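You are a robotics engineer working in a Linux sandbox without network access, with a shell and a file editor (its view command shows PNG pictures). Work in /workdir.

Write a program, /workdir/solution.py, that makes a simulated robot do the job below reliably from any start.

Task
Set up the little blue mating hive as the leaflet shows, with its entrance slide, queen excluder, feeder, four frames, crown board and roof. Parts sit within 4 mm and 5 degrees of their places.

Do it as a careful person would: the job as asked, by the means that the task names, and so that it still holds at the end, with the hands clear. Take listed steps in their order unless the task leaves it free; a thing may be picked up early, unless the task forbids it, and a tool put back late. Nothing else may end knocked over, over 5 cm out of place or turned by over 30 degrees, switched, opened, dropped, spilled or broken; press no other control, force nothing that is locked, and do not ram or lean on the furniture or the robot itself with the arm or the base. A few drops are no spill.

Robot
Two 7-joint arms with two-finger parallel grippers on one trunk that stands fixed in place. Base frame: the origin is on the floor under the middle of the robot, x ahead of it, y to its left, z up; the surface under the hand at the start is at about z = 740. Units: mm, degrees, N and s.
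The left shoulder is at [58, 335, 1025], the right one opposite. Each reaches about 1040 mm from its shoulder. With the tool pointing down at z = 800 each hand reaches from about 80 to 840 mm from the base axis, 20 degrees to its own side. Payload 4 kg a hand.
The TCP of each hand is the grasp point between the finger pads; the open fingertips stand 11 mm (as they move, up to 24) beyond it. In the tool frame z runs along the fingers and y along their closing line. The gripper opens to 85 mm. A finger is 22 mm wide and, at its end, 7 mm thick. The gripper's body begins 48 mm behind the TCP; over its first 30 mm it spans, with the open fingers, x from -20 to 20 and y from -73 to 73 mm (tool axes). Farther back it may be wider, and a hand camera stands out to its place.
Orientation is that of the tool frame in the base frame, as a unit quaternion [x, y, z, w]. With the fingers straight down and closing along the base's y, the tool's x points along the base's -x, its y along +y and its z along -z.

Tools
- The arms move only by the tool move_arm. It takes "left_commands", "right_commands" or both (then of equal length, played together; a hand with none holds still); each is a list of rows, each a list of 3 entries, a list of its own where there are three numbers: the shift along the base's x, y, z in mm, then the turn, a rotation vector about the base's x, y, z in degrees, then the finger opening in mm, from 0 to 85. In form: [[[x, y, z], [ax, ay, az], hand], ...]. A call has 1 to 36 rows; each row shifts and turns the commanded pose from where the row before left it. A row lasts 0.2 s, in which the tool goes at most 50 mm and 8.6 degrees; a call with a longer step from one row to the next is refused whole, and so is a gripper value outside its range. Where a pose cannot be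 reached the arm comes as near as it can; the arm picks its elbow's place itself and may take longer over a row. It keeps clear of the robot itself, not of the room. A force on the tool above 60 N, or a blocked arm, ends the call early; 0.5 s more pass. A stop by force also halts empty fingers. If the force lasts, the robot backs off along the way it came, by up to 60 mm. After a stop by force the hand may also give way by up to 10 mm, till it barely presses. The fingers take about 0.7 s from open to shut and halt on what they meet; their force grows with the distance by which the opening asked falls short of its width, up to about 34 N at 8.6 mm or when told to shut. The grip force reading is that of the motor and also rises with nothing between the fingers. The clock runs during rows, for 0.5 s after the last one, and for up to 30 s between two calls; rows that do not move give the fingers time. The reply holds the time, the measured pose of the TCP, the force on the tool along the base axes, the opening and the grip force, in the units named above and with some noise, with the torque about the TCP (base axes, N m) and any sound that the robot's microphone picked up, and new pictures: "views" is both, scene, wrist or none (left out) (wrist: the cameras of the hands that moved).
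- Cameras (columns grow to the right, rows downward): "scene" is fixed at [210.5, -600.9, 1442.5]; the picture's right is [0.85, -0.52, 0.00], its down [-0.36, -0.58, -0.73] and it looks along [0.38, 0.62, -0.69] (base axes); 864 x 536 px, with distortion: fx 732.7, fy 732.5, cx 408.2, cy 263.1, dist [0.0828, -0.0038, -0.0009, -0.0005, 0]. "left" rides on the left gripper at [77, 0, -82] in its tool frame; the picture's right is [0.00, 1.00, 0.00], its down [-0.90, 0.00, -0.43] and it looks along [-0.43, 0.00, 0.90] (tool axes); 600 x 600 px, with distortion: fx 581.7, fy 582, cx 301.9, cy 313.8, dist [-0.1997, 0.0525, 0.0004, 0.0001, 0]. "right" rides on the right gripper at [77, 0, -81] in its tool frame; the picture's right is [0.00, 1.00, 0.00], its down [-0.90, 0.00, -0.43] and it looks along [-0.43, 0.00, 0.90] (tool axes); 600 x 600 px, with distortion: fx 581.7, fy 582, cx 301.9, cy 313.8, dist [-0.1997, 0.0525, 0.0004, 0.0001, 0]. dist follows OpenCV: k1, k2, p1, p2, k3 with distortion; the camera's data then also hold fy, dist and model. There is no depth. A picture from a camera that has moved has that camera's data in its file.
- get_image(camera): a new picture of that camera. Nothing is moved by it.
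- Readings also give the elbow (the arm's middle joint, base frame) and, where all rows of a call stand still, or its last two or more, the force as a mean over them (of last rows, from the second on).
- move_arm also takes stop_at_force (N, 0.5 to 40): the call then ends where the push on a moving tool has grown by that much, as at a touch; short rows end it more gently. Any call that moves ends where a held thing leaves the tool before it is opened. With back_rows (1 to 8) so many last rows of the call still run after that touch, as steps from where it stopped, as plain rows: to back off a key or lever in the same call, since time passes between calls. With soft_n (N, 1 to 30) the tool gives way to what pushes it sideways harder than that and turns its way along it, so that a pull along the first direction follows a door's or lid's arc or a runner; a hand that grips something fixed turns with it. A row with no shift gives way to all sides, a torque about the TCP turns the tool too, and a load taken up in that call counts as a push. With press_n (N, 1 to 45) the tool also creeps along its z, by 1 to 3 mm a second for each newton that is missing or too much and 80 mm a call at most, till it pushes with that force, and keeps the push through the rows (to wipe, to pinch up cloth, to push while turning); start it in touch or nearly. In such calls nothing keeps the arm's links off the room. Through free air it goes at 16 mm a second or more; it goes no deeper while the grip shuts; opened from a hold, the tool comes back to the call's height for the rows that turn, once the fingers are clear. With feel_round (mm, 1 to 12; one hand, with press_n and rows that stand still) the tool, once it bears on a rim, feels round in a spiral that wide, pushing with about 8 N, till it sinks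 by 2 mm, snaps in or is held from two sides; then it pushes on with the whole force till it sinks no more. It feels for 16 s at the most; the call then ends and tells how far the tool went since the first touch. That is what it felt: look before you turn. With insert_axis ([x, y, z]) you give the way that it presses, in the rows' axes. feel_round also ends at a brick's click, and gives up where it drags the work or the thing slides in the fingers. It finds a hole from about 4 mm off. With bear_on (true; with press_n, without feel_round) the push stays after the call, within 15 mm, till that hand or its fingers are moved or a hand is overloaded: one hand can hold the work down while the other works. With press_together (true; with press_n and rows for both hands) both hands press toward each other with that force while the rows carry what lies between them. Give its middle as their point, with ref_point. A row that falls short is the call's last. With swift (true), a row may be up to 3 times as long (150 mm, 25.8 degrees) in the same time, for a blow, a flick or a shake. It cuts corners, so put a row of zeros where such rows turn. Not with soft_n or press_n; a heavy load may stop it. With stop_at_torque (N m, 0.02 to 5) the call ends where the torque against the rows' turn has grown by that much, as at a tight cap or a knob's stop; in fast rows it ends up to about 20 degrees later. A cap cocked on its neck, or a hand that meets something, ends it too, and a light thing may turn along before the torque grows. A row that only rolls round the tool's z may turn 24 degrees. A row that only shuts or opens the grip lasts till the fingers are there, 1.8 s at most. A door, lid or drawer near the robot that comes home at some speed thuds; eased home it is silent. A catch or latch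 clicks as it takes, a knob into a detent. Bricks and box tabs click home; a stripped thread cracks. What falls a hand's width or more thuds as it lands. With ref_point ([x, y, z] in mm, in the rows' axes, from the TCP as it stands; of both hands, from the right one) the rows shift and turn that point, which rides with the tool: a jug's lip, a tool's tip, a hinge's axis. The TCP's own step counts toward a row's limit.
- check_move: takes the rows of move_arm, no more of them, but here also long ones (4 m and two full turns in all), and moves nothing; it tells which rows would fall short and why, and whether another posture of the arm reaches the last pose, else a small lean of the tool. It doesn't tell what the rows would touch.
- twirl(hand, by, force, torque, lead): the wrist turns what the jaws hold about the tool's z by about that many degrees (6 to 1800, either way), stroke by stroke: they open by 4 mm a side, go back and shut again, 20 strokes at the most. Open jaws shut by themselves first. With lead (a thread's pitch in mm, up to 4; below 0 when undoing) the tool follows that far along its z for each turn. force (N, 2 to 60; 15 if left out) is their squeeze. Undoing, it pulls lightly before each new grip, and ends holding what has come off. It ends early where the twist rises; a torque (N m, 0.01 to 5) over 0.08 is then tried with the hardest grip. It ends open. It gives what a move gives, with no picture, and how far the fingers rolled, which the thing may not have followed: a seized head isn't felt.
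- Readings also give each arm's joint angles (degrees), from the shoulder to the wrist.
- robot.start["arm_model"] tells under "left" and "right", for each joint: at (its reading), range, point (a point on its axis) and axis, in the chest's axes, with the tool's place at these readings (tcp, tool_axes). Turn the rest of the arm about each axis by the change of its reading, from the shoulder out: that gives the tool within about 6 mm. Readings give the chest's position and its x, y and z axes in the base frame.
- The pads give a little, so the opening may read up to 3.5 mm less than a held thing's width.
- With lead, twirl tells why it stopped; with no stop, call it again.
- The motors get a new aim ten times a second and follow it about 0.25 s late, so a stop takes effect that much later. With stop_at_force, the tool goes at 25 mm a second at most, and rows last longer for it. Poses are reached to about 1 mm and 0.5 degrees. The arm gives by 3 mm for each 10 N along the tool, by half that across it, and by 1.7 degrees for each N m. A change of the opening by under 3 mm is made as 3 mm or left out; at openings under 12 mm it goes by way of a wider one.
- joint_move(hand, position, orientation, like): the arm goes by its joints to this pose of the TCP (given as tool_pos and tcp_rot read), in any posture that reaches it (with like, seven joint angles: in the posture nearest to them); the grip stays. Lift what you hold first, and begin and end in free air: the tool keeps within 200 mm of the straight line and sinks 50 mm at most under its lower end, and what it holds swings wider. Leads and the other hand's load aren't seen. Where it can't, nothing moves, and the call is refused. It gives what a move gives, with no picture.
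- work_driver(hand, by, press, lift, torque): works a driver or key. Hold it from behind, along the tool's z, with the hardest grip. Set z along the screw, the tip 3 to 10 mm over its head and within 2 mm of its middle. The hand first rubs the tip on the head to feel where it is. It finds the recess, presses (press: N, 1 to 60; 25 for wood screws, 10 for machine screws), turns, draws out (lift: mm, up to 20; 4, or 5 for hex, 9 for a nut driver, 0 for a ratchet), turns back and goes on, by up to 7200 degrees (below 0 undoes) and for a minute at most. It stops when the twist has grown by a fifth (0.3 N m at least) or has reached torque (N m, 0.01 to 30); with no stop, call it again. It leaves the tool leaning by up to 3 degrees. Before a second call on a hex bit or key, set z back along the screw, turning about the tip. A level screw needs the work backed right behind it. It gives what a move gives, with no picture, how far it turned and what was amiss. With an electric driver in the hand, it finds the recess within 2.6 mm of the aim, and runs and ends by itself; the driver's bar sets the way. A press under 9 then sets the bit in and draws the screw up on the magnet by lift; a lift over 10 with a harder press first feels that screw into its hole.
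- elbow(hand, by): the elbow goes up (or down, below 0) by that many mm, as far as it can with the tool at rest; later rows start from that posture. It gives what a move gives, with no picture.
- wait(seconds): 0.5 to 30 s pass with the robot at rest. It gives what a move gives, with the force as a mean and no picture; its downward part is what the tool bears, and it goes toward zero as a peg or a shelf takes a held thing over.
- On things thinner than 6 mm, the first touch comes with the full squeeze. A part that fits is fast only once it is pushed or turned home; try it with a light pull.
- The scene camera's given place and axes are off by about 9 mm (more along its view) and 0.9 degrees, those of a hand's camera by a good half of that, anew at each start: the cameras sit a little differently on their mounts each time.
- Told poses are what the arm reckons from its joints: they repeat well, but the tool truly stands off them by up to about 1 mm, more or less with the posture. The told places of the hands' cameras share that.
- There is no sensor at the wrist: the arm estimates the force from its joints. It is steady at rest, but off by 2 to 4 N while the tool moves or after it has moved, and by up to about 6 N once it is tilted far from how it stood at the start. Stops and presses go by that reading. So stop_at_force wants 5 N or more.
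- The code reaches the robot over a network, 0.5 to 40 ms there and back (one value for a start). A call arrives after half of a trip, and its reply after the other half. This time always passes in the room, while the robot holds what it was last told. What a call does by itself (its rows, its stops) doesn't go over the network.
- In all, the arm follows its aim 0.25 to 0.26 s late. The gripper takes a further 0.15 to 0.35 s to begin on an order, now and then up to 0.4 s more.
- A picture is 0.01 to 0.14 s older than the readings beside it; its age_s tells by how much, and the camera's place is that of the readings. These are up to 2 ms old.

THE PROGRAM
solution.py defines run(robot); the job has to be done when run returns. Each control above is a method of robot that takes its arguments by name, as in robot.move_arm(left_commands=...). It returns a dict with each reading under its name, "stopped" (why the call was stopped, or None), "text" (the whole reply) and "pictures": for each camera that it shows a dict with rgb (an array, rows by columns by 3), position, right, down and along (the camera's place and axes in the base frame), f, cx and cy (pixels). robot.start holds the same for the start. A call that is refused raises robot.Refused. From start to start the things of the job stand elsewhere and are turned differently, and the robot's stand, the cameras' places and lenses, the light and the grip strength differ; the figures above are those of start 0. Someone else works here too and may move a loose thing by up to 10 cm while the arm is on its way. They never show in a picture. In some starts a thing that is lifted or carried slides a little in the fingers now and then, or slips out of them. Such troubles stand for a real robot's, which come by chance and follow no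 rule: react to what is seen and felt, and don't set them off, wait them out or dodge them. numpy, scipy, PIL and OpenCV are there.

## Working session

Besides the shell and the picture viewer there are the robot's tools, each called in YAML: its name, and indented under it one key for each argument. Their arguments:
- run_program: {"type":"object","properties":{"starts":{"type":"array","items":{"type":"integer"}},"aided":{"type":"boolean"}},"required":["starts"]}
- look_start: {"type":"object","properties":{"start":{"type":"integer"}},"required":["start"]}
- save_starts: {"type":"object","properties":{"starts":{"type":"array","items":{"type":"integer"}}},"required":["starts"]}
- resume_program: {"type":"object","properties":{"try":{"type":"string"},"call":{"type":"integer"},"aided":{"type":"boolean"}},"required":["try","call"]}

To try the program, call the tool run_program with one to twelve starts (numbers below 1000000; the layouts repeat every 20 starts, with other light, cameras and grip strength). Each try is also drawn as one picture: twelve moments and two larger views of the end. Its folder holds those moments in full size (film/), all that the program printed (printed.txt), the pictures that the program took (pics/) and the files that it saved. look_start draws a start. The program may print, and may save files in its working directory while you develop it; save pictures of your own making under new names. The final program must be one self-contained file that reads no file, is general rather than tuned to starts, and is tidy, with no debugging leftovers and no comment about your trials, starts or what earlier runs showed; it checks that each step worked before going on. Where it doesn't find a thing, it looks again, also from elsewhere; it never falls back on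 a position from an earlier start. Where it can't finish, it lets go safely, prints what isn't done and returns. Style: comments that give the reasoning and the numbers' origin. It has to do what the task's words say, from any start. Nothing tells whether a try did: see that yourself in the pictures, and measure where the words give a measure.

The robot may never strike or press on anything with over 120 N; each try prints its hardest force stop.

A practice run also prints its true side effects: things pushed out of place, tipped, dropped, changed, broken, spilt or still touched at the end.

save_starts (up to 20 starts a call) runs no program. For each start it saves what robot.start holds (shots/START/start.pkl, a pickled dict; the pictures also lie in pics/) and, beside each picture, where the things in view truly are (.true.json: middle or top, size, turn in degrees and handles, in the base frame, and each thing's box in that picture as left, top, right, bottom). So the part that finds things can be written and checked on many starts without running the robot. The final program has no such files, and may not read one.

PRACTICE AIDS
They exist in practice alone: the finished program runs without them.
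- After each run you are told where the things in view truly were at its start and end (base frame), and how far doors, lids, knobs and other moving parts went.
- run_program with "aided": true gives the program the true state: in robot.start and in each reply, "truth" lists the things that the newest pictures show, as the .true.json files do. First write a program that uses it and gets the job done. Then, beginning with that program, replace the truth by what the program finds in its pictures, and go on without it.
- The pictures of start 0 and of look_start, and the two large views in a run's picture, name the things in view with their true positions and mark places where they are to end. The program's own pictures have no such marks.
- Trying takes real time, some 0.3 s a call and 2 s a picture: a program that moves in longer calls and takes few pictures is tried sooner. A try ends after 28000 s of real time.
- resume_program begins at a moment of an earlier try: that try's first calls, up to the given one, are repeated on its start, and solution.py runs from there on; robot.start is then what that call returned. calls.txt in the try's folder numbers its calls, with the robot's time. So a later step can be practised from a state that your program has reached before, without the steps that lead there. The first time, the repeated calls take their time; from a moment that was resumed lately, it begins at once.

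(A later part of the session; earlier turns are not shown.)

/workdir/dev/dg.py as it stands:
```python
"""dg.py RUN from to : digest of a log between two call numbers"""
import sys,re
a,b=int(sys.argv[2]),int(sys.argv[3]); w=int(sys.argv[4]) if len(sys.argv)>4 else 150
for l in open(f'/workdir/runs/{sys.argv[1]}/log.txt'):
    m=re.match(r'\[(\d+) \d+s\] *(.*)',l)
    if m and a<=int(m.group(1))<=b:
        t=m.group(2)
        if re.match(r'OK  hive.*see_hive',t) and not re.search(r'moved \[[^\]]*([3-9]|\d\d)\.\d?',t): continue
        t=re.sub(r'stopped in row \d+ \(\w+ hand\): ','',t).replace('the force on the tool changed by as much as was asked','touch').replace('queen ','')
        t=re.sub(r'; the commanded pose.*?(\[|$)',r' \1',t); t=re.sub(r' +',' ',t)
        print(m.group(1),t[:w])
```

```bash
cd /workdir/dev; python3 dg.py 032_start2 60 420 170 | grep -v "meeting None\|swing_to" | head -70; echo; python3 dg.py 032_start18 60 150 170 | grep -v "meeting None\|swing_to" | head -30
```

```text
60 OK hive (527.1 -24.3 740.2 y-90.5 l0.0) 0.95/0.66 moved [-1. -1. 0.2] [-0. -0. -0.] v19 confirm
60 meeting (349.0 -25.1 824.1 y-61.1 l74.8) grip[0] w16 at [ 0. -20.3 76.2] z[0.0, 0.26, -0.97] 0.4cpu
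60 choose_grip entrance slide right grip[1515] w2.2 at [23.5 0. 24. ] z[-1.0, 0.0, 0.0] lean 32 2.3cpu
63 OK entrance slide (425.2 -307.2 765.8 y-56.3 l90.3) 0.92/0.96 moved [ 0.3 -0.3 0.1] [ 0.1 -0.2 -0.4] v20 last_look
71 shut_on entrance slide opening 2.4 F[ 2.1 2. -0.3] 0.0cpu
72 meeting (349.0 -25.1 824.1 y-61.1 l74.8) grip[0] w16 at [ 0. -20.3 76.2] z[0.0, 0.26, -0.97] 0.4cpu
73 FORCED DROP entrance slide (425.1 -307.4 875.0 y-56.1 l90.2) hive (527.1 -24.3 740.0 y-90.5 l0.0)
74 TEXT heard: thud
74 PRINT Trying again: the right arm was stopped: the held thing left the tool (forced)
81 OK feeder (417.7 -254.0 748.6 y89.0 l0.2) 0.90/0.70 moved [ 0.1 0.2 -0. ] [ 0. -0.2 0. ] v23 take_stock
81 find entrance slide
87 no entrance slide (431.0 -301.9 882.4 y-80.0 l86.5) 0.53/0.03 moved [-10.7 -5.6 -7.9] [-25.7 -13.4 -5.3] v26 find
87 OK entrance slide (454.3 -304.9 750.6 y-71.3 l91.8) 0.90/0.96 moved [-113.6 -89.5 -25. ] [149.3 -80.8 18.6] v26 find
95 OK entrance slide (453.8 -305.3 749.1 y-70.9 l90.6) 0.91/0.92 moved [ 0.2 1.5 -0.6] [ 1.2 -0.4 0.5] v29 confirm
95 check_seat entrance slide SEATED=False [] 16.6cpu
95 choose_grip None 0.8cpu
95 choose_push None 6.9cpu
95 choose_grip None 0.4cpu
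97 OK feeder (418.3 -253.4 748.5 y89.2 l0.2) 0.92/0.59 moved [ 0.5 -0.6 -0.1] [-0. 0. 0.2] v30 last_look
105 shut_on feeder opening 10.1 F[1.2 0. 1.6] 0.0cpu
110 STOP right touch [ 1.6 0.5 -0.6] ['put_down', 'feel_to', '_move']
110 let_go feeder over seat -3.2 F [ 1.6 0.5 -0.6]
113 find feeder
121 OK feeder (407.6 -223.2 747.6 y119.2 l0.9) 0.88/0.72 moved [ 0.3 0.4 -1.3] [-0.5 0.1 -0.1] v33 find
127 OK feeder (406.6 -224.6 748.4 y119.2 l0.3) 0.93/0.72 moved [-0.6 1.6 0.9] [ 1.1 0.3 -0.1] v36 confirm
127 choose_grip None 0.7cpu
127 choose_push None 11.3cpu
127 choose_grip None 0.4cpu
129 OK frame (553.6 -260.5 747.5 y-91.2 l0.1) 0.90/0.97 moved [-0.6 0.8 -0.1] [ 0. -0. -0.2] v37 last_look
136 shut_on frame opening 16.1 F[0.6 0.5 1.4] 0.0cpu
141 let_go frame over seat -21.0 F [ 1.6 -0.4 -0.6]
144 find frame
150 OK frame (547.6 -503.5 738.6 y-91.3 l0.1) 0.98/0.99 moved [ 0.2 0.6 -1.5] [-0.4 -0.3 -0.2] v40 find
156 OK frame (547.6 -503.6 738.6 y-91.3 l0.0) 0.98/0.99 moved [0.1 0. 0. ] [-0. 0. 0.] v43 confirm
156 choose_grip None 0.7cpu
156 choose_push None 11.7cpu
156 choose_grip None 0.4cpu
158 OK frame (558.6 -311.2 747.4 y-91.2 l0.2) 0.89/0.97 moved [0. 6.6 0.2] [-0. 0.1 -0.2] v44 last_look
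166 shut_on frame opening 16.1 F[0.9 2.1 2. ] 0.0cpu
168 FORCED DROP frame (555.5 -315.5 814.4 y-89.8 l0.3) hive (527.1 -24.3 740.0 y-90.5 l0.0)
169 PRINT Trying again: the right arm was stopped: the held thing left the tool (forced)
176 OK feeder (407.8 -223.5 749.1 y119.2 l0.4) 0.91/0.64 moved [ 0.4 -1.5 0.7] [-0.6 -0.2 0.1] v47 take_stock
176 OK frame (553.4 -211.1 746.6 y-90.9 l0.2) 0.87/0.99 moved [ 0.3 -0.3 -0.7] [-0.1 -0.2 -0. ] v47 take_stock
176 no frame (546.3 -324.6 832.5 y-89.7 l3.5) 0.51/0.78 moved [ 5.4 -7.1 -2.5] [-0.9 3.2 0.1] v47 take_stock
176 OK frame (551.0 -362.2 746.4 y-89.4 l0.4) 0.88/0.99 moved [ 0.7 -0.3 -0.7] [ 0.1 -0.4 1.5] v47 take_stock
176 find entrance slide
182 no entrance slide (456.6 -309.5 753.3 y-84.6 l87.7) 0.78/0.01 moved [ 4.9 -4.1 1.2] [ 3.9 13.8 8.4] v50 find
182 no entrance slide (633.3 -385.0 765.0 y131.3 l110.3) 0.62/0.05 moved [134.1 -16.6 143.4] [ 50.5 -59.7 -108.2] v50 spot
182 no entrance slide (635.9 -396.0 755.6 y-179.9 l89.9) 0.60/0.02 moved [145.3 -7. 142.3] [ 67.1 -46.1 -93.6] v50 spot
182 no entrance slide (324.3 -321.2 751.6 y-1.3 l91.5) 0.60/0.09 moved [ -27.3 -1.4 -127.6] [-142.6 7.8 -99.2] v50 spot
182 no entrance slide (457.7 -291.4 814.4 y-87.4 l165.9) 0.61/0.01 moved [-11.5 -65.4 7.6] [-91.5 1.2 23.6] v50 spot
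188 no entrance slide (453.3 -313.7 728.2 y-70.7 l71.7) 0.76/0.01 moved [ 7.6 21. -3. ] [ 19.3 -2.1 -12. ] v53 find
188 no entrance slide (493.4 -178.2 762.0 y74.1 l86.4) 0.65/0.06 moved [-107.1 -14.4 78.9] [ 22. 11.1 102.7] v53 spot
188 no entrance slide (470.3 21.8 751.9 y-97.1 l9.7) 0.67/0.03 moved [-303.7 -5.9 122.6] [ 97.7 18.1 -23.6] v53 spot
196 no entrance slide (452.1 -304.6 749.2 y-80.9 l84.4) 0.77/0.01 moved [-1.2 -0.1 -1.4] [ 6.4 10. 2. ] v56 find
196 no entrance slide (360.9 -382.5 746.0 y-0.9 l90.0) 0.80/0.50 moved [ 42.5 4.6 -113. ] [133.3 30.8 93.6] v56 spot
202 no entrance slide (453.7 -304.9 755.1 y-71.5 l105.4) 0.82/0.01 moved [-0.4 -6. 0. ] [-15. 1.8 -8.2] v59 find
202 no entrance slide (465.6 -367.2 748.0 y-77.2 l90.5) 0.72/0.50 moved [62.4 1.6 -9. ] [-177.4 -15.4 9.7] v59 spot
202 no entrance slide (454.8 -294.1 810.4 y-83.0 l177.9) 0.68/0.02 moved [ -9.9 -61.4 4. ] [-88.3 7.6 11.3] v59 spot
208 OK entrance slide (449.5 -318.0 741.1 y-91.4 l80.0) 0.86/0.01 moved [10.5 8.1 -8.1] [ 9. 19.7 -9.6] v62 find
214 no entrance slide (457.0 -314.0 734.9 y-97.5 l72.2) 0.71/0.01 moved [-5. 6.8 6.4] [7. 6.3 0.1] v65 confirm
220 OK entrance slide (455.6 -326.9 757.7 y-98.4 l75.9) 0.85/0.01 moved [ 11. -13.8 8.9] [3.2 7.6 2.3] v68 find
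220 PRINT DEV dev stop in find

62 OK entrance slide (433.8 -472.5 740.8 y147.9 l61.8) 0.92/0.50 moved [-0.1 -0. 0. ] [ 0.1 -0.4 -0. ] v20 last_look
69 shut_on entrance slide opening 40.0 F[ 0.4 0.1 -0.2] 0.0cpu
70 meeting (422.3 -314.6 815.6 y164.4 l19.4) grip[20] w16 at [ 0. -30.5 75.6] z[0.0, 0.82, -0.57] 0.5cpu
74 OK entrance slide (421.8 -316.0 816.2 y165.3 l18.4) 0.93/0.96 moved [0.1 1. 0.5] [ 1.5 -0.1 0.9] v22 inhand
81 shut_on entrance slide opening 16.1 F[1.6 1.7 2.3] 0.0cpu
81 let_go entrance slide over seat 64.2 F [ 0.8 -0.6 -0.1]
87 FORCED DROP entrance slide (461.4 -242.3 871.4 y131.9 l40.9) hive (536.6 -3.7 740.0 y-90.3 l0.0)
88 TEXT heard: thud, thud, thud, thud
88 PRINT Trying again: the left arm was stopped: the held thing left the tool (forced)
96 OK feeder (474.2 -207.2 747.4 y169.9 l0.4) 0.89/0.71 moved [ 0.1 -0.1 -0.2] [-0.1 0.2 -0.2] v25 take_stock
96 OK frame (569.8 -202.1 746.9 y-95.0 l0.4) 0.93/0.81 moved [-0.2 0. -0.6] [ 0.1 0. -0. ] v25 take_stock
96 OK frame (565.7 -251.6 746.8 y-95.1 l0.6) 0.97/0.92 moved [-0.3 0.1 -0.8] [0.1 0.2 0. ] v25 take_stock
96 OK frame (561.3 -302.0 746.9 y-95.2 l0.3) 0.88/0.99 moved [ 0.5 -0.2 -0.6] [ 0.1 -0.3 -0.1] v25 take_stock
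96 find entrance slide
102 no entrance slide (471.5 -211.2 847.8 y157.1 l32.5) 0.33/0.01 moved [ 5.2 -0.2 -25.3] [ 3.9 -17. 18.4] v28 find
102 no entrance slide (577.6 -184.7 746.7 y82.7 l83.5) 0.79/0.50 moved [ -26.6 -5. -170.7] [119.1 -31.9 -52.1] v28 spot
102 no entrance slide (638.8 -246.4 763.8 y127.9 l114.8) 0.61/0.50 moved [-115.1 -8.8 -172.7] [146.8 -64. 56.3] v28 spot
102 no entrance slide (477.1 43.5 758.9 y-92.7 l2.4) 0.69/0.14 moved [ 204. -100.4 -177.7] [ 7.7 -53.3 124. ] v28 spot
108 no entrance slide (461.8 -231.2 880.2 y127.0 l44.8) 0.39/0.01 moved [-9.1 -3.7 11.1] [ 2.2 13.4 4.8] v31 find
108 no entrance slide (548.5 -182.7 755.2 y85.8 l85.7) 0.76/0.12 moved [ -7.6 2.9 -148.4] [121. -33.9 -47.4] v31 spot
108 no entrance slide (539.4 -179.4 816.7 y-121.1 l176.7) 0.70/0.05 moved [-10.5 -33.3 -97.7] [ -93.8 -120.8 -52.7] v31 spot
108 no entrance slide (507.4 -246.6 803.4 y-173.0 l169.4) 0.67/0.14 moved [-36.1 31.3 -67.9] [-138.6 -67.7 -26.4] v31 spot
108 no entrance slide (607.5 -182.0 760.3 y-95.3 l91.4) 0.63/0.08 moved [ -46.8 -29.9 -178.3] [ -73.6 -38. -148. ] v31 spot
116 no entrance slide (465.8 -220.7 874.0 y136.1 l51.7) 0.25/0.01 moved [-2.9 -8. 0.8] [-10.1 4. 9.5] v34 find
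116 no entrance slide (576.3 -186.4 754.4 y85.2 l89.7) 0.79/0.50 moved [ -28.5 -8.2 -163.6] [123.7 -37.6 -46.9] v34 spot
116 no entrance slide (432.4 -173.8 748.5 y-95.4 l87.6) 0.69/0.50 moved [ 76.5 58.9 -90.2] [ 45.8 53.8 127. ] v34 spot
116 no entrance slide (546.5 -397.5 813.1 y-174.5 l175.5) 0.65/0.50 moved [-173.9 96.8 -34.3] [-128.5 -59.1 -39.6] v34 spot
116 no entrance slide (476.9 44.3 760.8 y-91.2 l1.3) 0.68/0.20 moved [ 204.4 -102. -176.4] [ 5. -51.5 125.5] v34 spot
122 no entrance slide (471.2 -233.1 853.3 y155.6 l32.8) 0.44/0.01 moved [-11.6 9.8 -13.9] [ 4.2 -12. 19.8] v37 find
122 no entrance slide (577.2 -185.7 742.2 y87.1 l66.7) 0.70/0.20 moved [ -26.2 -1.3 -173.5] [102.7 -26.4 -47.2] v37 spot
```

```bash
cd /workdir/dev; for s in 3 14 15; do echo == $s; n=$(grep -a "FORCED DROP" ../runs/032_start$s/log.txt | tail -1 | sed 's/^\[\([0-9]*\).*/\1/'); python3 dg.py 032_start$s $n $((n+110)) 170 | grep -v "meeting None\|swing_to" | head -34; done; cat sh.py
```

```text
== 3
243 FORCED DROP frame (536.6 -18.5 866.4 y-90.3 l1.7) hive (525.5 17.5 740.0 y-89.3 l0.0)
244 PRINT Trying again: the right arm was stopped: the held thing left the tool (forced)
245 find frame
252 no frame (525.9 -8.3 841.1 y-83.7 l14.7) 0.45/0.81 moved [ 9.5 -7.3 -25.6] [ 4.6 -13.6 6.7] v59 find
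252 OK frame (512.6 53.2 792.7 y2.8 l47.3) 0.71/0.99 moved [-52.6 -19.8 -73.3] [-33.9 37.9 86.9] v59 spot
260 OK frame (520.2 52.3 788.4 y-4.0 l39.9) 0.62/0.98 moved [ 8.3 -1.2 2.7] [-4.7 -7.6 -5.1] v62 confirm
266 OK frame (531.0 60.3 779.8 y0.5 l30.5) 0.65/0.96 moved [13.3 8.7 0.8] [ 3.2 -9.2 3.1] v65 find
266 no frame (553.4 24.2 816.4 y-179.3 l58.7) 0.68/0.79 moved [ 0.5 -36.6 42.5] [-126.3 -0.6 128.2] v65 spot
266 no frame (474.9 11.0 833.4 y-90.1 l90.3) 0.64/0.88 moved [-75.9 -49. 17.3] [ -9.5 59.3 -16.1] v65 spot
266 no frame (553.5 25.0 816.5 y-179.2 l58.8) 0.67/0.79 moved [ 0.5 -35.8 42.7] [-126.5 -0.5 128.1] v65 spot
266 no frame (544.2 18.3 746.8 y20.1 l5.0) 0.66/0.91 moved [ 27.8 -42. -22.1] [ -0.2 -28.7 20.3] v65 spot
266 no frame (544.4 18.0 747.0 y20.1 l4.7) 0.65/0.91 moved [ 27.9 -42.3 -21.9] [ -0.5 -28.7 20.2] v65 spot
266 no frame (524.4 62.1 793.8 y23.2 l92.7) 0.66/0.93 moved [-12.8 1.8 8.8] [83.5 -5.9 41.5] v65 spot
266 no frame (558.2 -29.4 796.9 y17.1 l83.5) 0.67/0.95 moved [ 14.2 -90.1 27.6] [-84.4 -37.9 -9.9] v65 spot
266 no frame (549.8 6.8 787.1 y-155.2 l77.8) 0.65/0.94 moved [ 12.1 -53.7 15.2] [-66.6 106.7 121.9] v65 spot
266 no frame (543.5 16.8 748.4 y16.8 l0.1) 0.63/0.94 moved [ 26.4 -43.5 -21.2] [ -4. -30.3 15.8] v65 spot
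266 no frame (544.0 14.9 751.0 y-163.6 l5.5) 0.64/0.93 moved [ 25.5 -45.4 -18.6] [ 44.5 -13.3 -159.6] v65 spot
266 no frame (506.4 -8.4 784.3 y-9.6 l69.9) 0.64/0.92 moved [-24. -68.5 -9.3] [-64.4 -8.3 -17.7] v65 spot
266 no frame (535.4 60.3 797.2 y-162.6 l84.6) 0.64/0.92 moved [-5. -0.1 17.3] [ 16.8 93.9 -110.7] v65 spot
266 no frame (519.6 -24.5 827.4 y177.3 l88.5) 0.63/0.91 moved [-34.5 -84.9 34.3] [-68.1 67.4 70. ] v65 spot
266 no frame (538.9 32.3 749.0 y16.2 l0.0) 0.61/0.96 moved [ 22.2 -27.9 -22.8] [ -3.8 -30.4 15.2] v65 spot
266 no frame (539.8 30.4 838.1 y23.9 l168.4) 0.62/0.94 moved [-22.2 -30.3 54.5] [160.1 34.1 62. ] v65 spot
266 no frame (517.0 20.2 747.9 y164.5 l0.1) 0.61/0.87 moved [ 3.8 -39.7 -35. ] [-43.3 -6.6 158.6] v65 spot
272 OK frame (525.1 61.8 783.2 y0.3 l35.8) 0.64/0.98 moved [-6.8 1.6 -0. ] [-0.2 5.3 -0.1] v68 confirm
278 OK frame (512.9 52.7 793.4 y4.2 l47.0) 0.70/0.99 moved [-15.9 -9.1 1. ] [ 2.8 11.1 2.6] v71 find
278 OK frame (563.3 54.8 748.9 y-179.1 l60.9) 0.86/0.93 moved [66.9 -1.1 6.4] [ 145. -5.1 -105.7] v71 spot
284 OK frame (566.1 53.7 750.4 y-170.0 l64.1) 0.66/0.96 moved [-2.6 1.2 -1.8] [1.2 3.1 4. ] v74 confirm
284 check_seat frame SEATED=False [] 309.4cpu
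284 choose_grip None 2.1cpu
284 choose_push None 0.3cpu
284 choose_grip None 1.0cpu
284 choose_push None 127.4cpu
284 PRINT Trying again: no grip was found for the frame
284 find frame
== 14
193 FORCED DROP frame (622.0 68.3 865.4 y-89.9 l0.2) hive (621.6 -3.7 740.0 y-89.8 l0.0)
194 TEXT heard: thud
194 PRINT Trying again: the right arm was stopped: the held thing left the tool (forced)
202 OK roof (667.1 277.4 747.3 y82.5 l0.1) 0.99/0.98 moved [-0.3 0.5 -0.3] [ 0.2 -0. -0. ] v44 take_stock
202 find frame
208 no frame (602.3 77.8 846.3 y-88.7 l13.0) 0.46/0.73 moved [ 9.4 -17.3 -19. ] [-13.2 1.1 1.3] v47 find
208 OK frame (620.2 77.7 772.5 y-88.7 l0.9) 0.95/0.95 moved [ 9.4 0.3 -92.9] [-0.1 1.1 1.1] v47 find
214 OK frame (620.0 77.0 772.8 y-88.5 l0.3) 0.97/0.93 moved [ 0.6 -0.2 0.3] [-0.2 -0.6 0.1] v50 confirm
214 check_seat frame SEATED=False [(array([-4.7, -1.5, 11.8]), array([-0.1, 0.3, 1.3]))] 25.2cpu
214 choose_grip frame left grip[13] w16 at [ 0. 0. 106.3] z[0.0, 0.0, -1.0] lean 0 0.1cpu
216 OK frame (619.9 77.2 772.8 y-88.5 l0.3) 0.93/0.98 moved [-0.1 -0. -0. ] [0. 0. 0.] v51 last_look
223 SHORT left [-0.4 -0.3 5.4] [29.0, 49.4, 10.3, 60.3, -7.9, 71.2, -21.0] (array([ 24.5, 49.6, 0. , 60.6, 0.3, 70. , -26.1]), np.float64(42.57940837430771)) ['g', 'shut_on',
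224 PRINT Trying again: the grip on the frame failed: it fell short
230 OK roof (667.1 277.3 747.1 y82.5 l0.1) 0.98/0.99 moved [-0.1 0. -0.2] [ 0.1 -0. 0. ] v54 take_stock
230 find frame
236 OK frame (620.1 76.5 772.5 y-88.6 l0.1) 0.95/0.94 moved [ 0.7 0.1 -0.3] [ 0.1 -0.4 -0.1] v57 find
242 OK frame (619.8 76.7 772.6 y-88.6 l0.0) 0.97/0.96 moved [-0.2 -0.2 0.1] [-0. 0. -0.] v60 confirm
242 check_seat frame SEATED=False [(array([-4.4, -1.6, 11.6]), array([ 0. , -0. , 1.3]))] 0.9cpu
242 choose_grip frame left grip[12] w16 at [ 0. 0. 106.3] z[0.0, 0.0, -1.0] lean 0 0.1cpu
244 OK frame (619.9 77.0 772.7 y-88.7 l0.1) 0.93/0.98 moved [-0.3 0.1 0.1] [ 0. -0. -0.1] v61 last_look
251 STOP left touch [ 0. -1. -0.9] ['pinch', 'feel_to', '_move']
252 PRINT Trying again: the grip on the frame failed: touch 
259 OK roof (667.1 277.2 747.1 y82.5 l0.1) 0.98/0.99 moved [-0.1 0. 0. ] [-0. -0. -0.] v64 take_stock
259 find frame
265 OK frame (620.1 76.4 772.4 y-88.6 l0.2) 0.95/0.94 moved [ 0.6 0.1 -0.3] [ 0.1 -0. 0.1] v67 find
271 OK frame (619.9 76.4 773.0 y-88.6 l0.0) 0.97/0.96 moved [ 0. -0.2 0.6] [-0.1 0. -0. ] v70 confirm
271 check_seat frame SEATED=False [(array([-4.1, -1.5, 12. ]), array([ 0. , -0. , 1.3]))] 0.9cpu
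278 choose_grip frame left grip[13] w16 at [ 0. 0. 106.3] z[0.0, 0.0, -1.0] lean 0 0.2cpu
281 OK frame (620.1 76.9 773.0 y-88.5 l0.0) 0.93/0.98 moved [-0.5 0.2 0. ] [0. 0. 0.1] v74 last_look
288 SHORT left [ 0.2 -0.3 5.5] [25.6, 48.9, 3.1, 61.0, -2.4, 69.7, -24.3] (array([ 24.3, 49.4, 0. , 61. , -0. , 69.6, -25.8]), np.float64(42.96695563827143)) ['g', 'shut_on',
289 PRINT Trying again: the grip on the frame failed: it fell short
295 OK roof (667.0 277.3 747.0 y82.5 l0.1) 0.99/0.99 moved [ 0.1 0. -0.1] [ 0. 0. -0.] v77 take_stock
295 find frame
301 OK frame (620.2 76.4 772.5 y-88.6 l0.1) 0.95/0.94 moved [ 0.5 0. -0.4] [ 0. -0. -0.] v80 find
== 15
250 FORCED DROP frame (513.4 -133.1 866.0 y-88.6 l0.3) hive (491.8 42.6 740.0 y-89.8 l0.0)
251 TEXT heard: thud
251 PRINT Trying again: the right arm was stopped: the held thing left the tool (forced)
258 OK feeder (351.0 -109.4 748.4 y24.0 l0.5) 0.94/0.73 moved [-0.1 -0.2 0.1] [-0.1 0.2 0.1] v61 take_stock
258 OK frame (514.4 -166.4 747.3 y-88.5 l0.2) 0.88/0.94 moved [-1.1 0.1 1.1] [ 0. 0. -0.] v61 take_stock
258 find excluder
264 OK excluder (448.5 -68.6 738.7 y-97.9 l0.2) 0.86/0.86 moved [ 0.5 0.5 -0.3] [ 0.2 -0.1 -0.1] v64 find
273 OK excluder (448.0 -68.7 739.4 y-97.8 l0.1) 0.92/0.77 moved [ 0.2 -0.5 0.7] [-0.1 -0.1 0. ] v67 confirm
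273 check_seat excluder SEATED=False [(array([ 70.8, -44.3, -12.6]), array([ 0. , 0.1, -8. ]))] 6.0cpu
279 OK excluder (448.0 -69.1 738.6 y-97.9 l0.3) 0.95/0.80 moved [ 0.4 0.1 -0.8] [ 0.2 -0. -0. ] v70 take_stock
279 OK frame (514.2 -167.2 747.1 y-88.4 l0.3) 0.92/0.97 moved [ 0.8 -0.3 -0.2] [ 0. -0.2 0.1] v70 take_stock
279 OK frame (515.4 -217.1 746.8 y-88.4 l0.2) 0.87/1.00 moved [ 0.2 0.6 -0.8] [-0.1 0. 0. ] v70 take_stock
279 find frame
285 no frame (507.6 -151.6 851.9 y-88.5 l1.5) 0.51/0.62 moved [ -1.7 -5.2 -13.7] [ 0.2 -1.2 0.1] v73 find
285 OK frame (510.8 -135.5 784.0 y103.3 l81.6) 0.95/0.97 moved [-18.1 -1.7 -81.4] [ -12. 111.6 -129.2] v73 find
293 OK frame (510.6 -134.8 784.6 y103.3 l81.5) 0.95/0.95 moved [ 0.7 -0.6 0.2] [0.1 0. 0.1] v76 confirm
293 check_seat frame SEATED=False [(array([-253.4, -18.1, 23.6]), array([-81.1, -9.2, 10.9]))] 64.4cpu
293 choose_grip None 1.2cpu
293 choose_grip None 0.6cpu
293 PRINT Trying again: no grip was found for the excluder
299 OK feeder (351.0 -109.6 748.5 y24.0 l0.5) 0.91/0.75 moved [-0. -0.2 0.1] [-0. 0. 0.] v79 take_stock
299 OK frame (511.3 -135.3 784.3 y103.2 l81.5) 0.97/0.96 moved [-0.7 0.3 -0.7] [-0. 0.1 0.1] v79 take_stock
299 OK frame (514.5 -166.8 747.0 y-88.4 l0.3) 0.86/0.95 moved [-0.4 0.4 -0. ] [ 0. 0.1 -0. ] v79 take_stock
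299 find excluder
307 OK excluder (448.3 -68.6 738.4 y-97.9 l0.2) 0.85/0.79 moved [-0.5 0.3 -0.2] [-0.1 0.1 -0.1] v82 find
313 OK excluder (448.2 -68.4 739.2 y-97.8 l0.2) 0.94/0.88 moved [-0.2 -0.1 0.8] [-0. -0. 0.1] v85 confirm
313 check_seat excluder SEATED=False [(array([ 70.5, -44. , -12.8]), array([ 0.1, 0.2, -8. ]))] 6.0cpu
313 choose_grip None 1.1cpu
313 choose_grip None 0.6cpu
313 PRINT Trying again: no grip was found for the excluder
319 OK feeder (351.1 -109.7 748.6 y24.0 l0.4) 0.92/0.77 moved [-0. -0.1 0.1] [-0. 0. -0.] v88 take_stock
319 OK frame (511.4 -135.4 784.6 y103.2 l81.5) 0.97/0.90 moved [-0.1 -0.3 0. ] [ 0. -0. 0.] v88 take_stock
319 OK frame (514.6 -166.7 747.4 y-88.5 l0.3) 0.86/0.88 moved [-0.1 0. 0.3] [-0. 0.1 -0. ] v88 take_stock
319 find excluder
"""sh.py run n n n ... : show views with the believed things (from the next view's record)"""
from off import *
run=sys.argv[1]; ns=[int(a) for a in sys.argv[2:]]
vs,_=load(run,idx=ns,mount=True); ims=[]
for n in ns:
    v=vs[n]; d=pickle.load(open(f'/workdir/runs/{run}/v{n:03d}.pkl','rb')); v.arm=FakeArm('x'); v.arm.mount_error=d['mount']
    j=job_at(run,n); im=draw(v,[(t.shape,t.pose) for t in j.things if t.pose is not None and 'board' not in t.name[-6:] or t is j.crown and t.pose is not None])
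    cv2.putText(im,f'{n} {d["side"]} {d["where"][-2]}',(5,20),0,0.6,(0,0,255),2); ims.append(im)
sheet('a',ims,min(3,len(ims)))
```

```bash
cd /workdir/dev; python3 sh.py 032_start14 48 49 51 && cp ../tmp/a.png ../tmp/p14.png; python3 sh.py 032_start3 72 73 74 && cp ../tmp/a.png ../tmp/p3.png; python3 sh.py 032_start15 77 78 79 && cp ../tmp/a.png ../tmp/p15.png; python3 sh.py 032_start2 27 28 29 && cp ../tmp/a.png ../tmp/p2.png
```

```text
(no output)
```

View /workdir/tmp/p14.png

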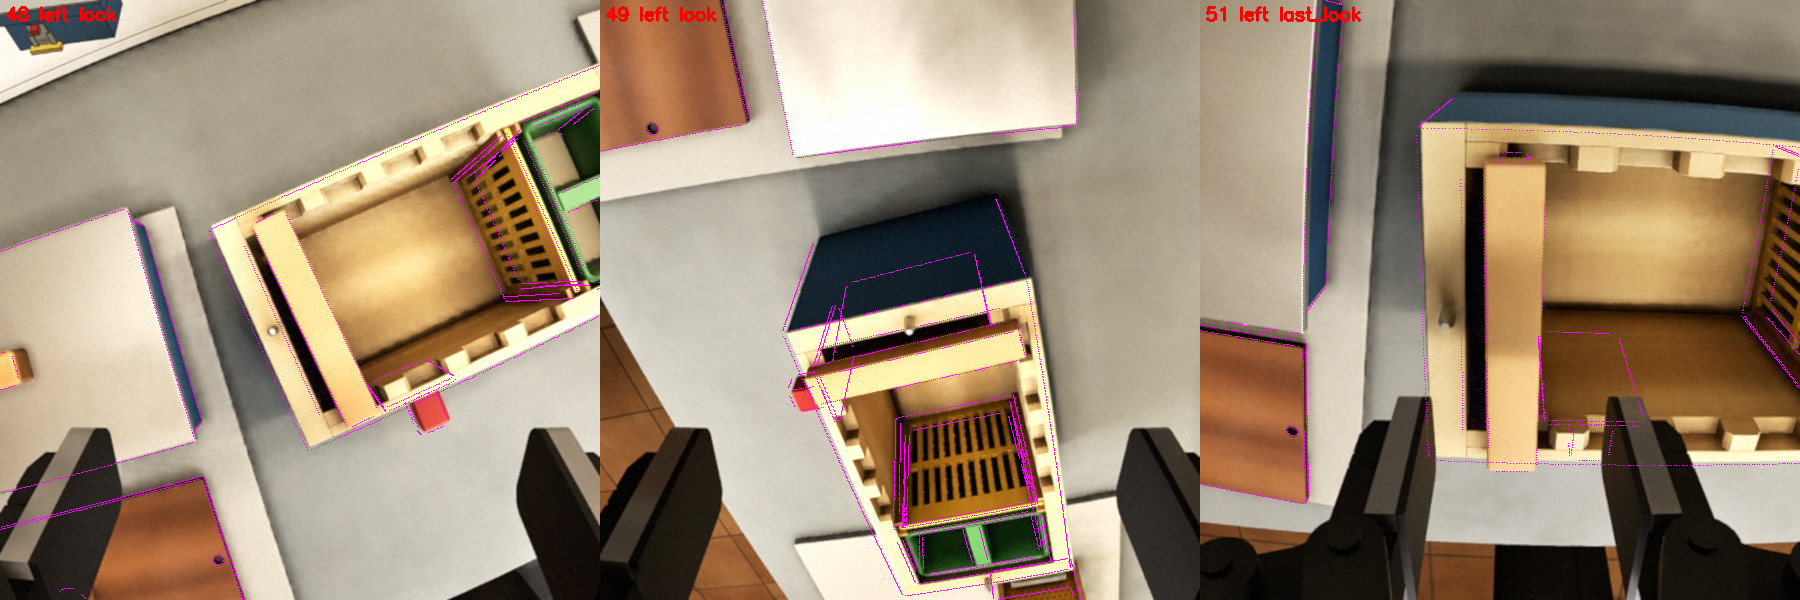

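View /workdir/tmp/p15.png

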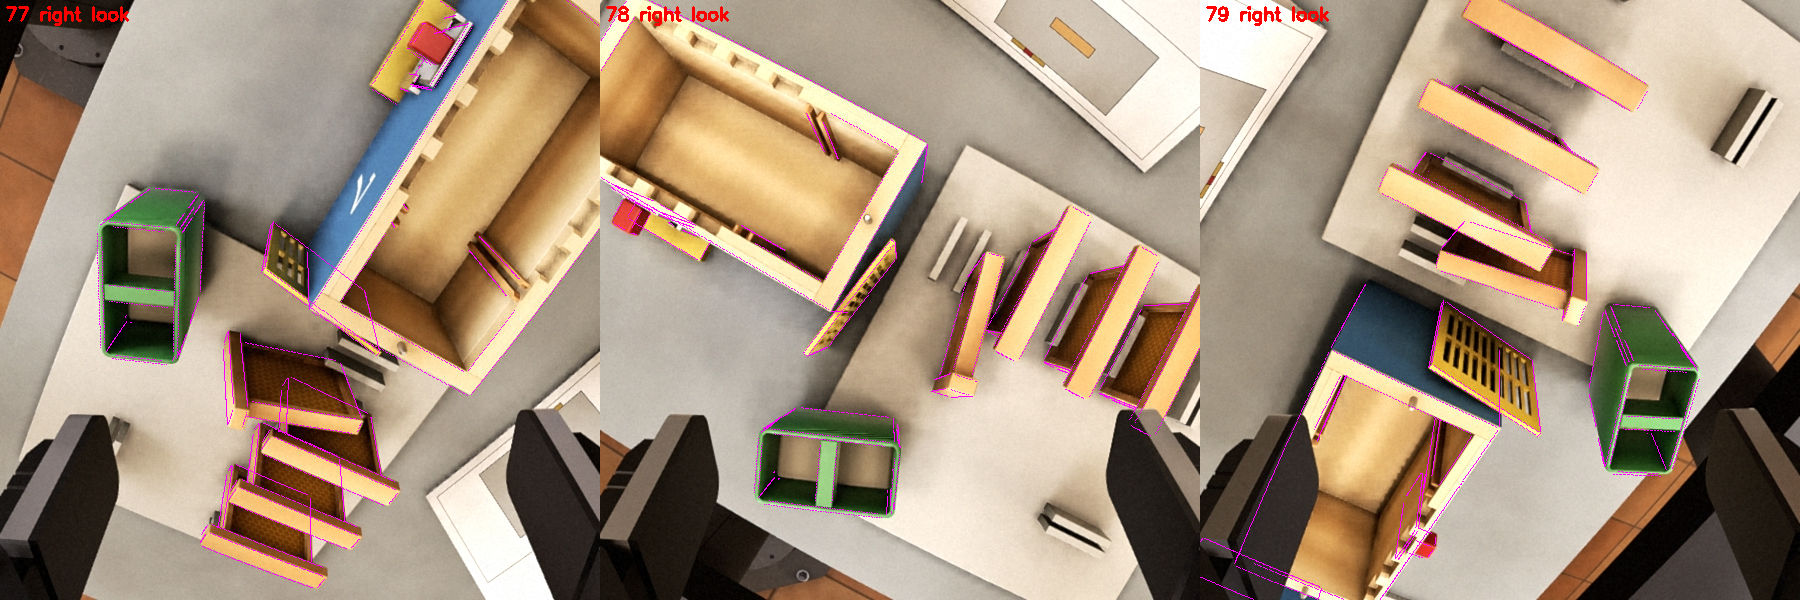

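View /workdir/tmp/p3.png

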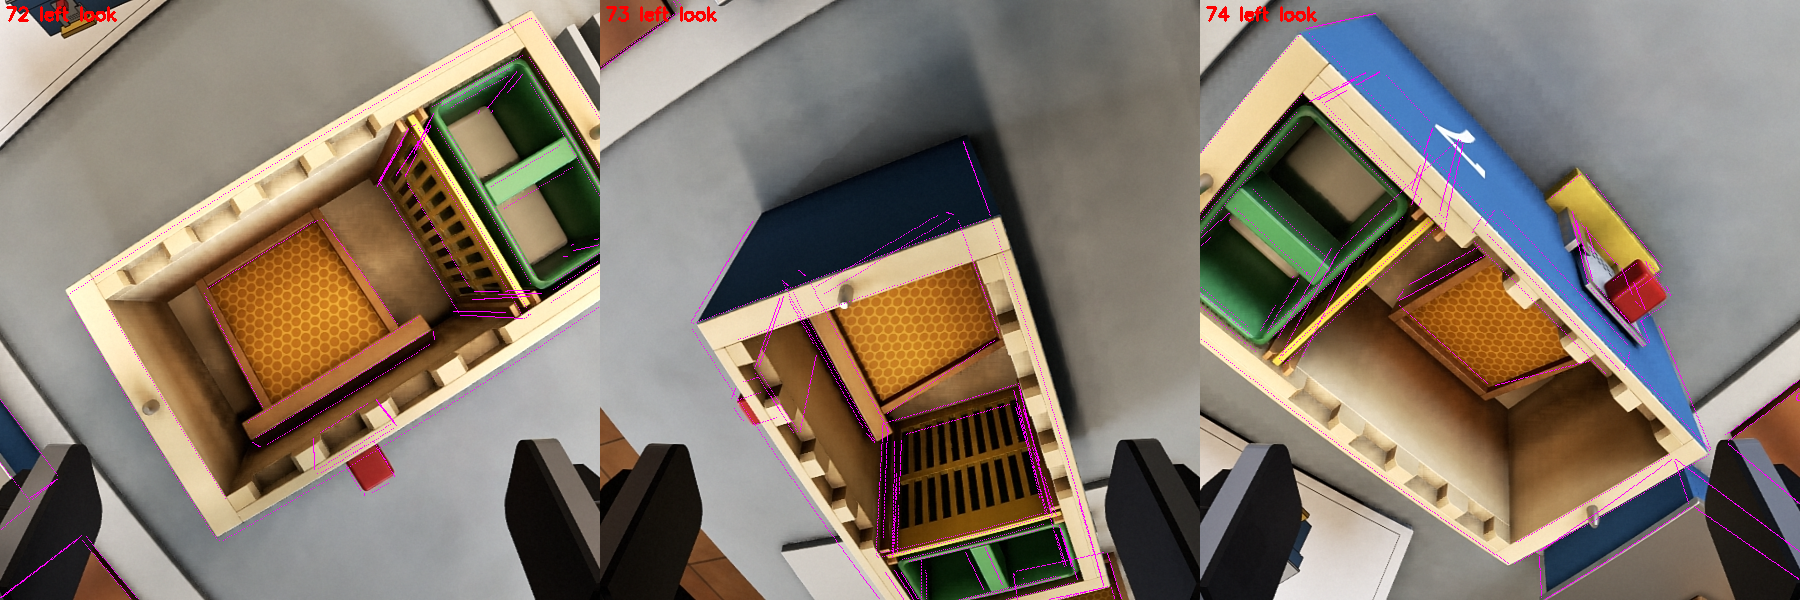

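```bash
cd /workdir; grep -a " OK " runs/0{22,25,26,30,31,32}_*/log.txt | grep -a "/0\.0[0-9] " | awk '{print}' | sed 's/moved.*\] v/ v/' | cut -c6-150 | head -30; cd dev; python3 dg.py 032_start15 150 250 170 | grep -v "meeting None\|swing_to" | head -34
```

```text
022_start20/log.txt:[602 1288s]     OK  hive (541.0 100.9 740.3 y-89.7 l0.1) 0.97/0.04  v137 see_hive
022_start20/log.txt:[613 1300s]     OK  hive (541.3 101.0 740.1 y-89.6 l0.1) 0.90/0.00  v139 see_hive
022_start21/log.txt:[354 697s]     OK  hive (540.8 102.9 740.3 y-89.8 l0.1) 0.96/0.06  v76 see_hive
022_start21/log.txt:[368 712s]     OK  hive (540.8 102.7 740.5 y-89.8 l0.1) 0.95/0.01  v78 see_hive
022_start22/log.txt:[346 616s]     OK  hive (475.9 -25.3 739.8 y-89.5 l0.5) 0.97/0.05  v71 see_hive
022_start22/log.txt:[360 627s]     OK  hive (475.5 -25.1 739.6 y-89.6 l0.4) 0.96/0.01  v73 see_hive
022_start24/log.txt:[319 558s]     OK  hive (525.1 -0.3 739.1 y-90.2 l0.3) 0.85/0.06  v61 see_hive
022_start24/log.txt:[324 565s]     OK  hive (525.2 -0.2 739.9 y-90.1 l0.2) 0.92/0.04  v63 see_hive
022_start24/log.txt:[338 578s]     OK  hive (525.1 -0.3 739.3 y-90.3 l0.4) 0.90/0.01  v65 see_hive
022_start25/log.txt:[324 585s]     OK  hive (499.5 5.1 740.0 y-90.6 l0.3) 0.94/0.06  v63 see_hive
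022_start25/log.txt:[338 599s]     OK  hive (500.0 4.4 740.4 y-90.5 l0.1) 0.97/0.01  v65 see_hive
022_start26/log.txt:[320 551s]     OK  hive (478.7 -16.2 740.2 y-90.0 l0.1) 0.97/0.05  v61 see_hive
022_start26/log.txt:[334 564s]     OK  hive (478.7 -15.9 740.0 y-89.9 l0.1) 0.96/0.00  v63 see_hive
022_start28/log.txt:[344 614s]     OK  hive (566.0 87.5 740.1 y-90.3 l0.0) 0.98/0.06  v69 see_hive
022_start28/log.txt:[355 624s]     OK  hive (565.9 87.7 740.1 y-90.4 l0.2) 0.94/0.01  v71 see_hive
022_start29/log.txt:[361 621s]     OK  hive (531.8 -51.1 739.7 y-89.9 l0.2) 0.98/0.04  v70 see_hive
022_start29/log.txt:[375 632s]     OK  hive (531.7 -51.3 739.7 y-90.0 l0.3) 0.94/0.00  v72 see_hive
022_start30/log.txt:[302 522s]     OK  hive (602.8 -41.4 740.0 y-95.7 l0.2) 0.95/0.04  v57 see_hive
022_start30/log.txt:[315 534s]     OK  hive (602.8 -41.5 740.1 y-95.7 l0.1) 0.87/0.00  v59 see_hive
022_start31/log.txt:[455 904s]     OK  hive (479.2 13.1 740.3 y-90.6 l0.1) 0.95/0.04  v98 see_hive
022_start31/log.txt:[469 918s]     OK  hive (479.3 12.3 740.5 y-90.5 l0.1) 0.96/0.00  v100 see_hive
025_start52/log.txt:[398 752s]     OK  hive (606.2 96.7 740.0 y-90.0 l0.2) 0.97/0.04  v87 see_hive
025_start52/log.txt:[412 770s]     OK  hive (606.3 96.5 739.9 y-90.0 l0.0) 0.97/0.00  v89 see_hive
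025_start54/log.txt:[337 566s]     OK  hive (628.3 -2.4 740.4 y-89.7 l0.0) 0.96/0.04  v65 see_hive
025_start54/log.txt:[351 578s]     OK  hive (628.6 -2.5 740.6 y-89.5 l0.2) 0.93/0.01  v67 see_hive
025_start55/log.txt:[337 588s]     OK  hive (485.5 46.0 740.3 y-89.9 l0.1) 0.96/0.05  v68 see_hive
025_start55/log.txt:[351 601s]     OK  hive (485.4 46.1 740.3 y-89.9 l0.1) 0.95/0.00  v70 see_hive
025_start56/log.txt:[328 560s]     OK  hive (484.7 21.1 740.2 y-89.9 l0.1) 0.97/0.06  v61 see_hive
025_start56/log.txt:[342 571s]     OK  hive (484.9 21.8 739.9 y-89.9 l0.0) 0.96/0.01  v63 see_hive
025_start57/log.txt:[298 511s]     OK  hive (451.1 87.1 740.0 y-95.2 l0.2) 0.95/0.09  v57 see_hive
157 shut_on entrance slide opening 40.0 F[-0.4 -0.2 1.5] 0.0cpu
158 meeting (369.0 -273.1 830.4 y164.4 l20.0) grip[0] w16 at [ 0. -20.3 76.2] z[0.0, 0.26, -0.97] 0.5cpu
162 OK entrance slide (370.4 -271.5 831.6 y163.4 l19.5) 0.93/0.96 moved [-0. -1.2 1.1] [-0.7 0. -0.8] v41 inhand
170 shut_on entrance slide opening 16.0 F[ 0.3 -2.5 0.1] 0.0cpu
170 let_go entrance slide over seat 79.6 F [1. 0.3 2.6]
180 OK entrance slide (408.2 88.4 802.2 y-90.1 l0.8) 0.88/0.96 moved [1.5 1.9 0.6] [0.1 0.5 0.3] v43 inhand
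188 OK entrance slide (429.4 88.6 801.4 y-90.8 l1.3) 0.91/0.95 moved [-0.3 -0.1 -0.7] [-0. -1.2 -0.8] v45 inhand
197 let_go entrance slide over seat 0.4 F [-1.7 1.7 5.7]
202 OK entrance slide (434.8 87.5 752.5 y-89.7 l1.4) 0.88/0.94 moved [0.1 1.4 0.1] [ 1.7 -0.2 0.2] v47 check_seat
202 check_seat entrance slide SEATED=True [(array([0.1, 1.2, 0.5]), array([ 1.4, -0.1, 0.1]))] 2.0cpu
202 choose_grip excluder right grip[15] w3 at [ 0. 0. 90.6] z[0.0, 0.0, -1.0] lean 1 0.1cpu
204 OK excluder (516.1 -327.2 747.9 y-88.3 l1.3) 0.89/0.79 moved [-0.3 -1.6 0. ] [-0. 0.1 0.1] v48 last_look
212 shut_on excluder opening 2.9 F[-0.3 0.2 0.7] 0.0cpu
214 FORCED DROP excluder (496.9 -80.6 867.6 y-87.7 l1.5) hive (491.8 42.6 740.0 y-89.8 l0.0)
215 TEXT heard: thud
215 PRINT Trying again: the right arm was stopped: the held thing left the tool (forced)
226 OK frame (513.0 -117.4 746.2 y-88.4 l0.3) 0.97/0.96 moved [ 1.2 -0.4 -1.1] [-0.1 -0.2 0.1] v51 take_stock
226 OK frame (514.3 -167.4 746.2 y-88.4 l0.2) 0.89/0.98 moved [ 0.7 -0.5 -0.9] [-0.1 0.2 0. ] v51 take_stock
226 find excluder
232 no excluder (490.5 -66.4 854.3 y-89.7 l1.1) 0.54/0.05 moved [ 5.7 -4.2 -13.1] [ 1. -0.8 -1.8] v54 find
232 OK excluder (448.9 -69.5 738.8 y-97.9 l0.3) 0.86/0.70 moved [ 6.9 -43.3 -129.6] [ 1.5 0.4 -10. ] v54 spot
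238 OK excluder (448.0 -68.0 738.9 y-97.8 l0.3) 0.95/0.89 moved [-1.4 -1.1 0.1] [-0.3 0.2 0.2] v57 confirm
238 check_seat excluder SEATED=False [(array([ 70.1, -44.2, -13.1]), array([ 0. , 0.3, -8. ]))] 54.2cpu
238 choose_grip None 1.2cpu
238 choose_grip None 0.6cpu
240 OK frame (513.5 -116.3 746.5 y-88.4 l0.2) 0.90/0.94 moved [-1.2 0.5 0.3] [-0. 0.1 -0.1] v58 last_look
248 shut_on frame opening 16.0 F[-0.2 0.5 0.5] 0.0cpu
250 FORCED DROP frame (513.4 -133.1 866.0 y-88.6 l0.3) hive (491.8 42.6 740.0 y-89.8 l0.0)
```

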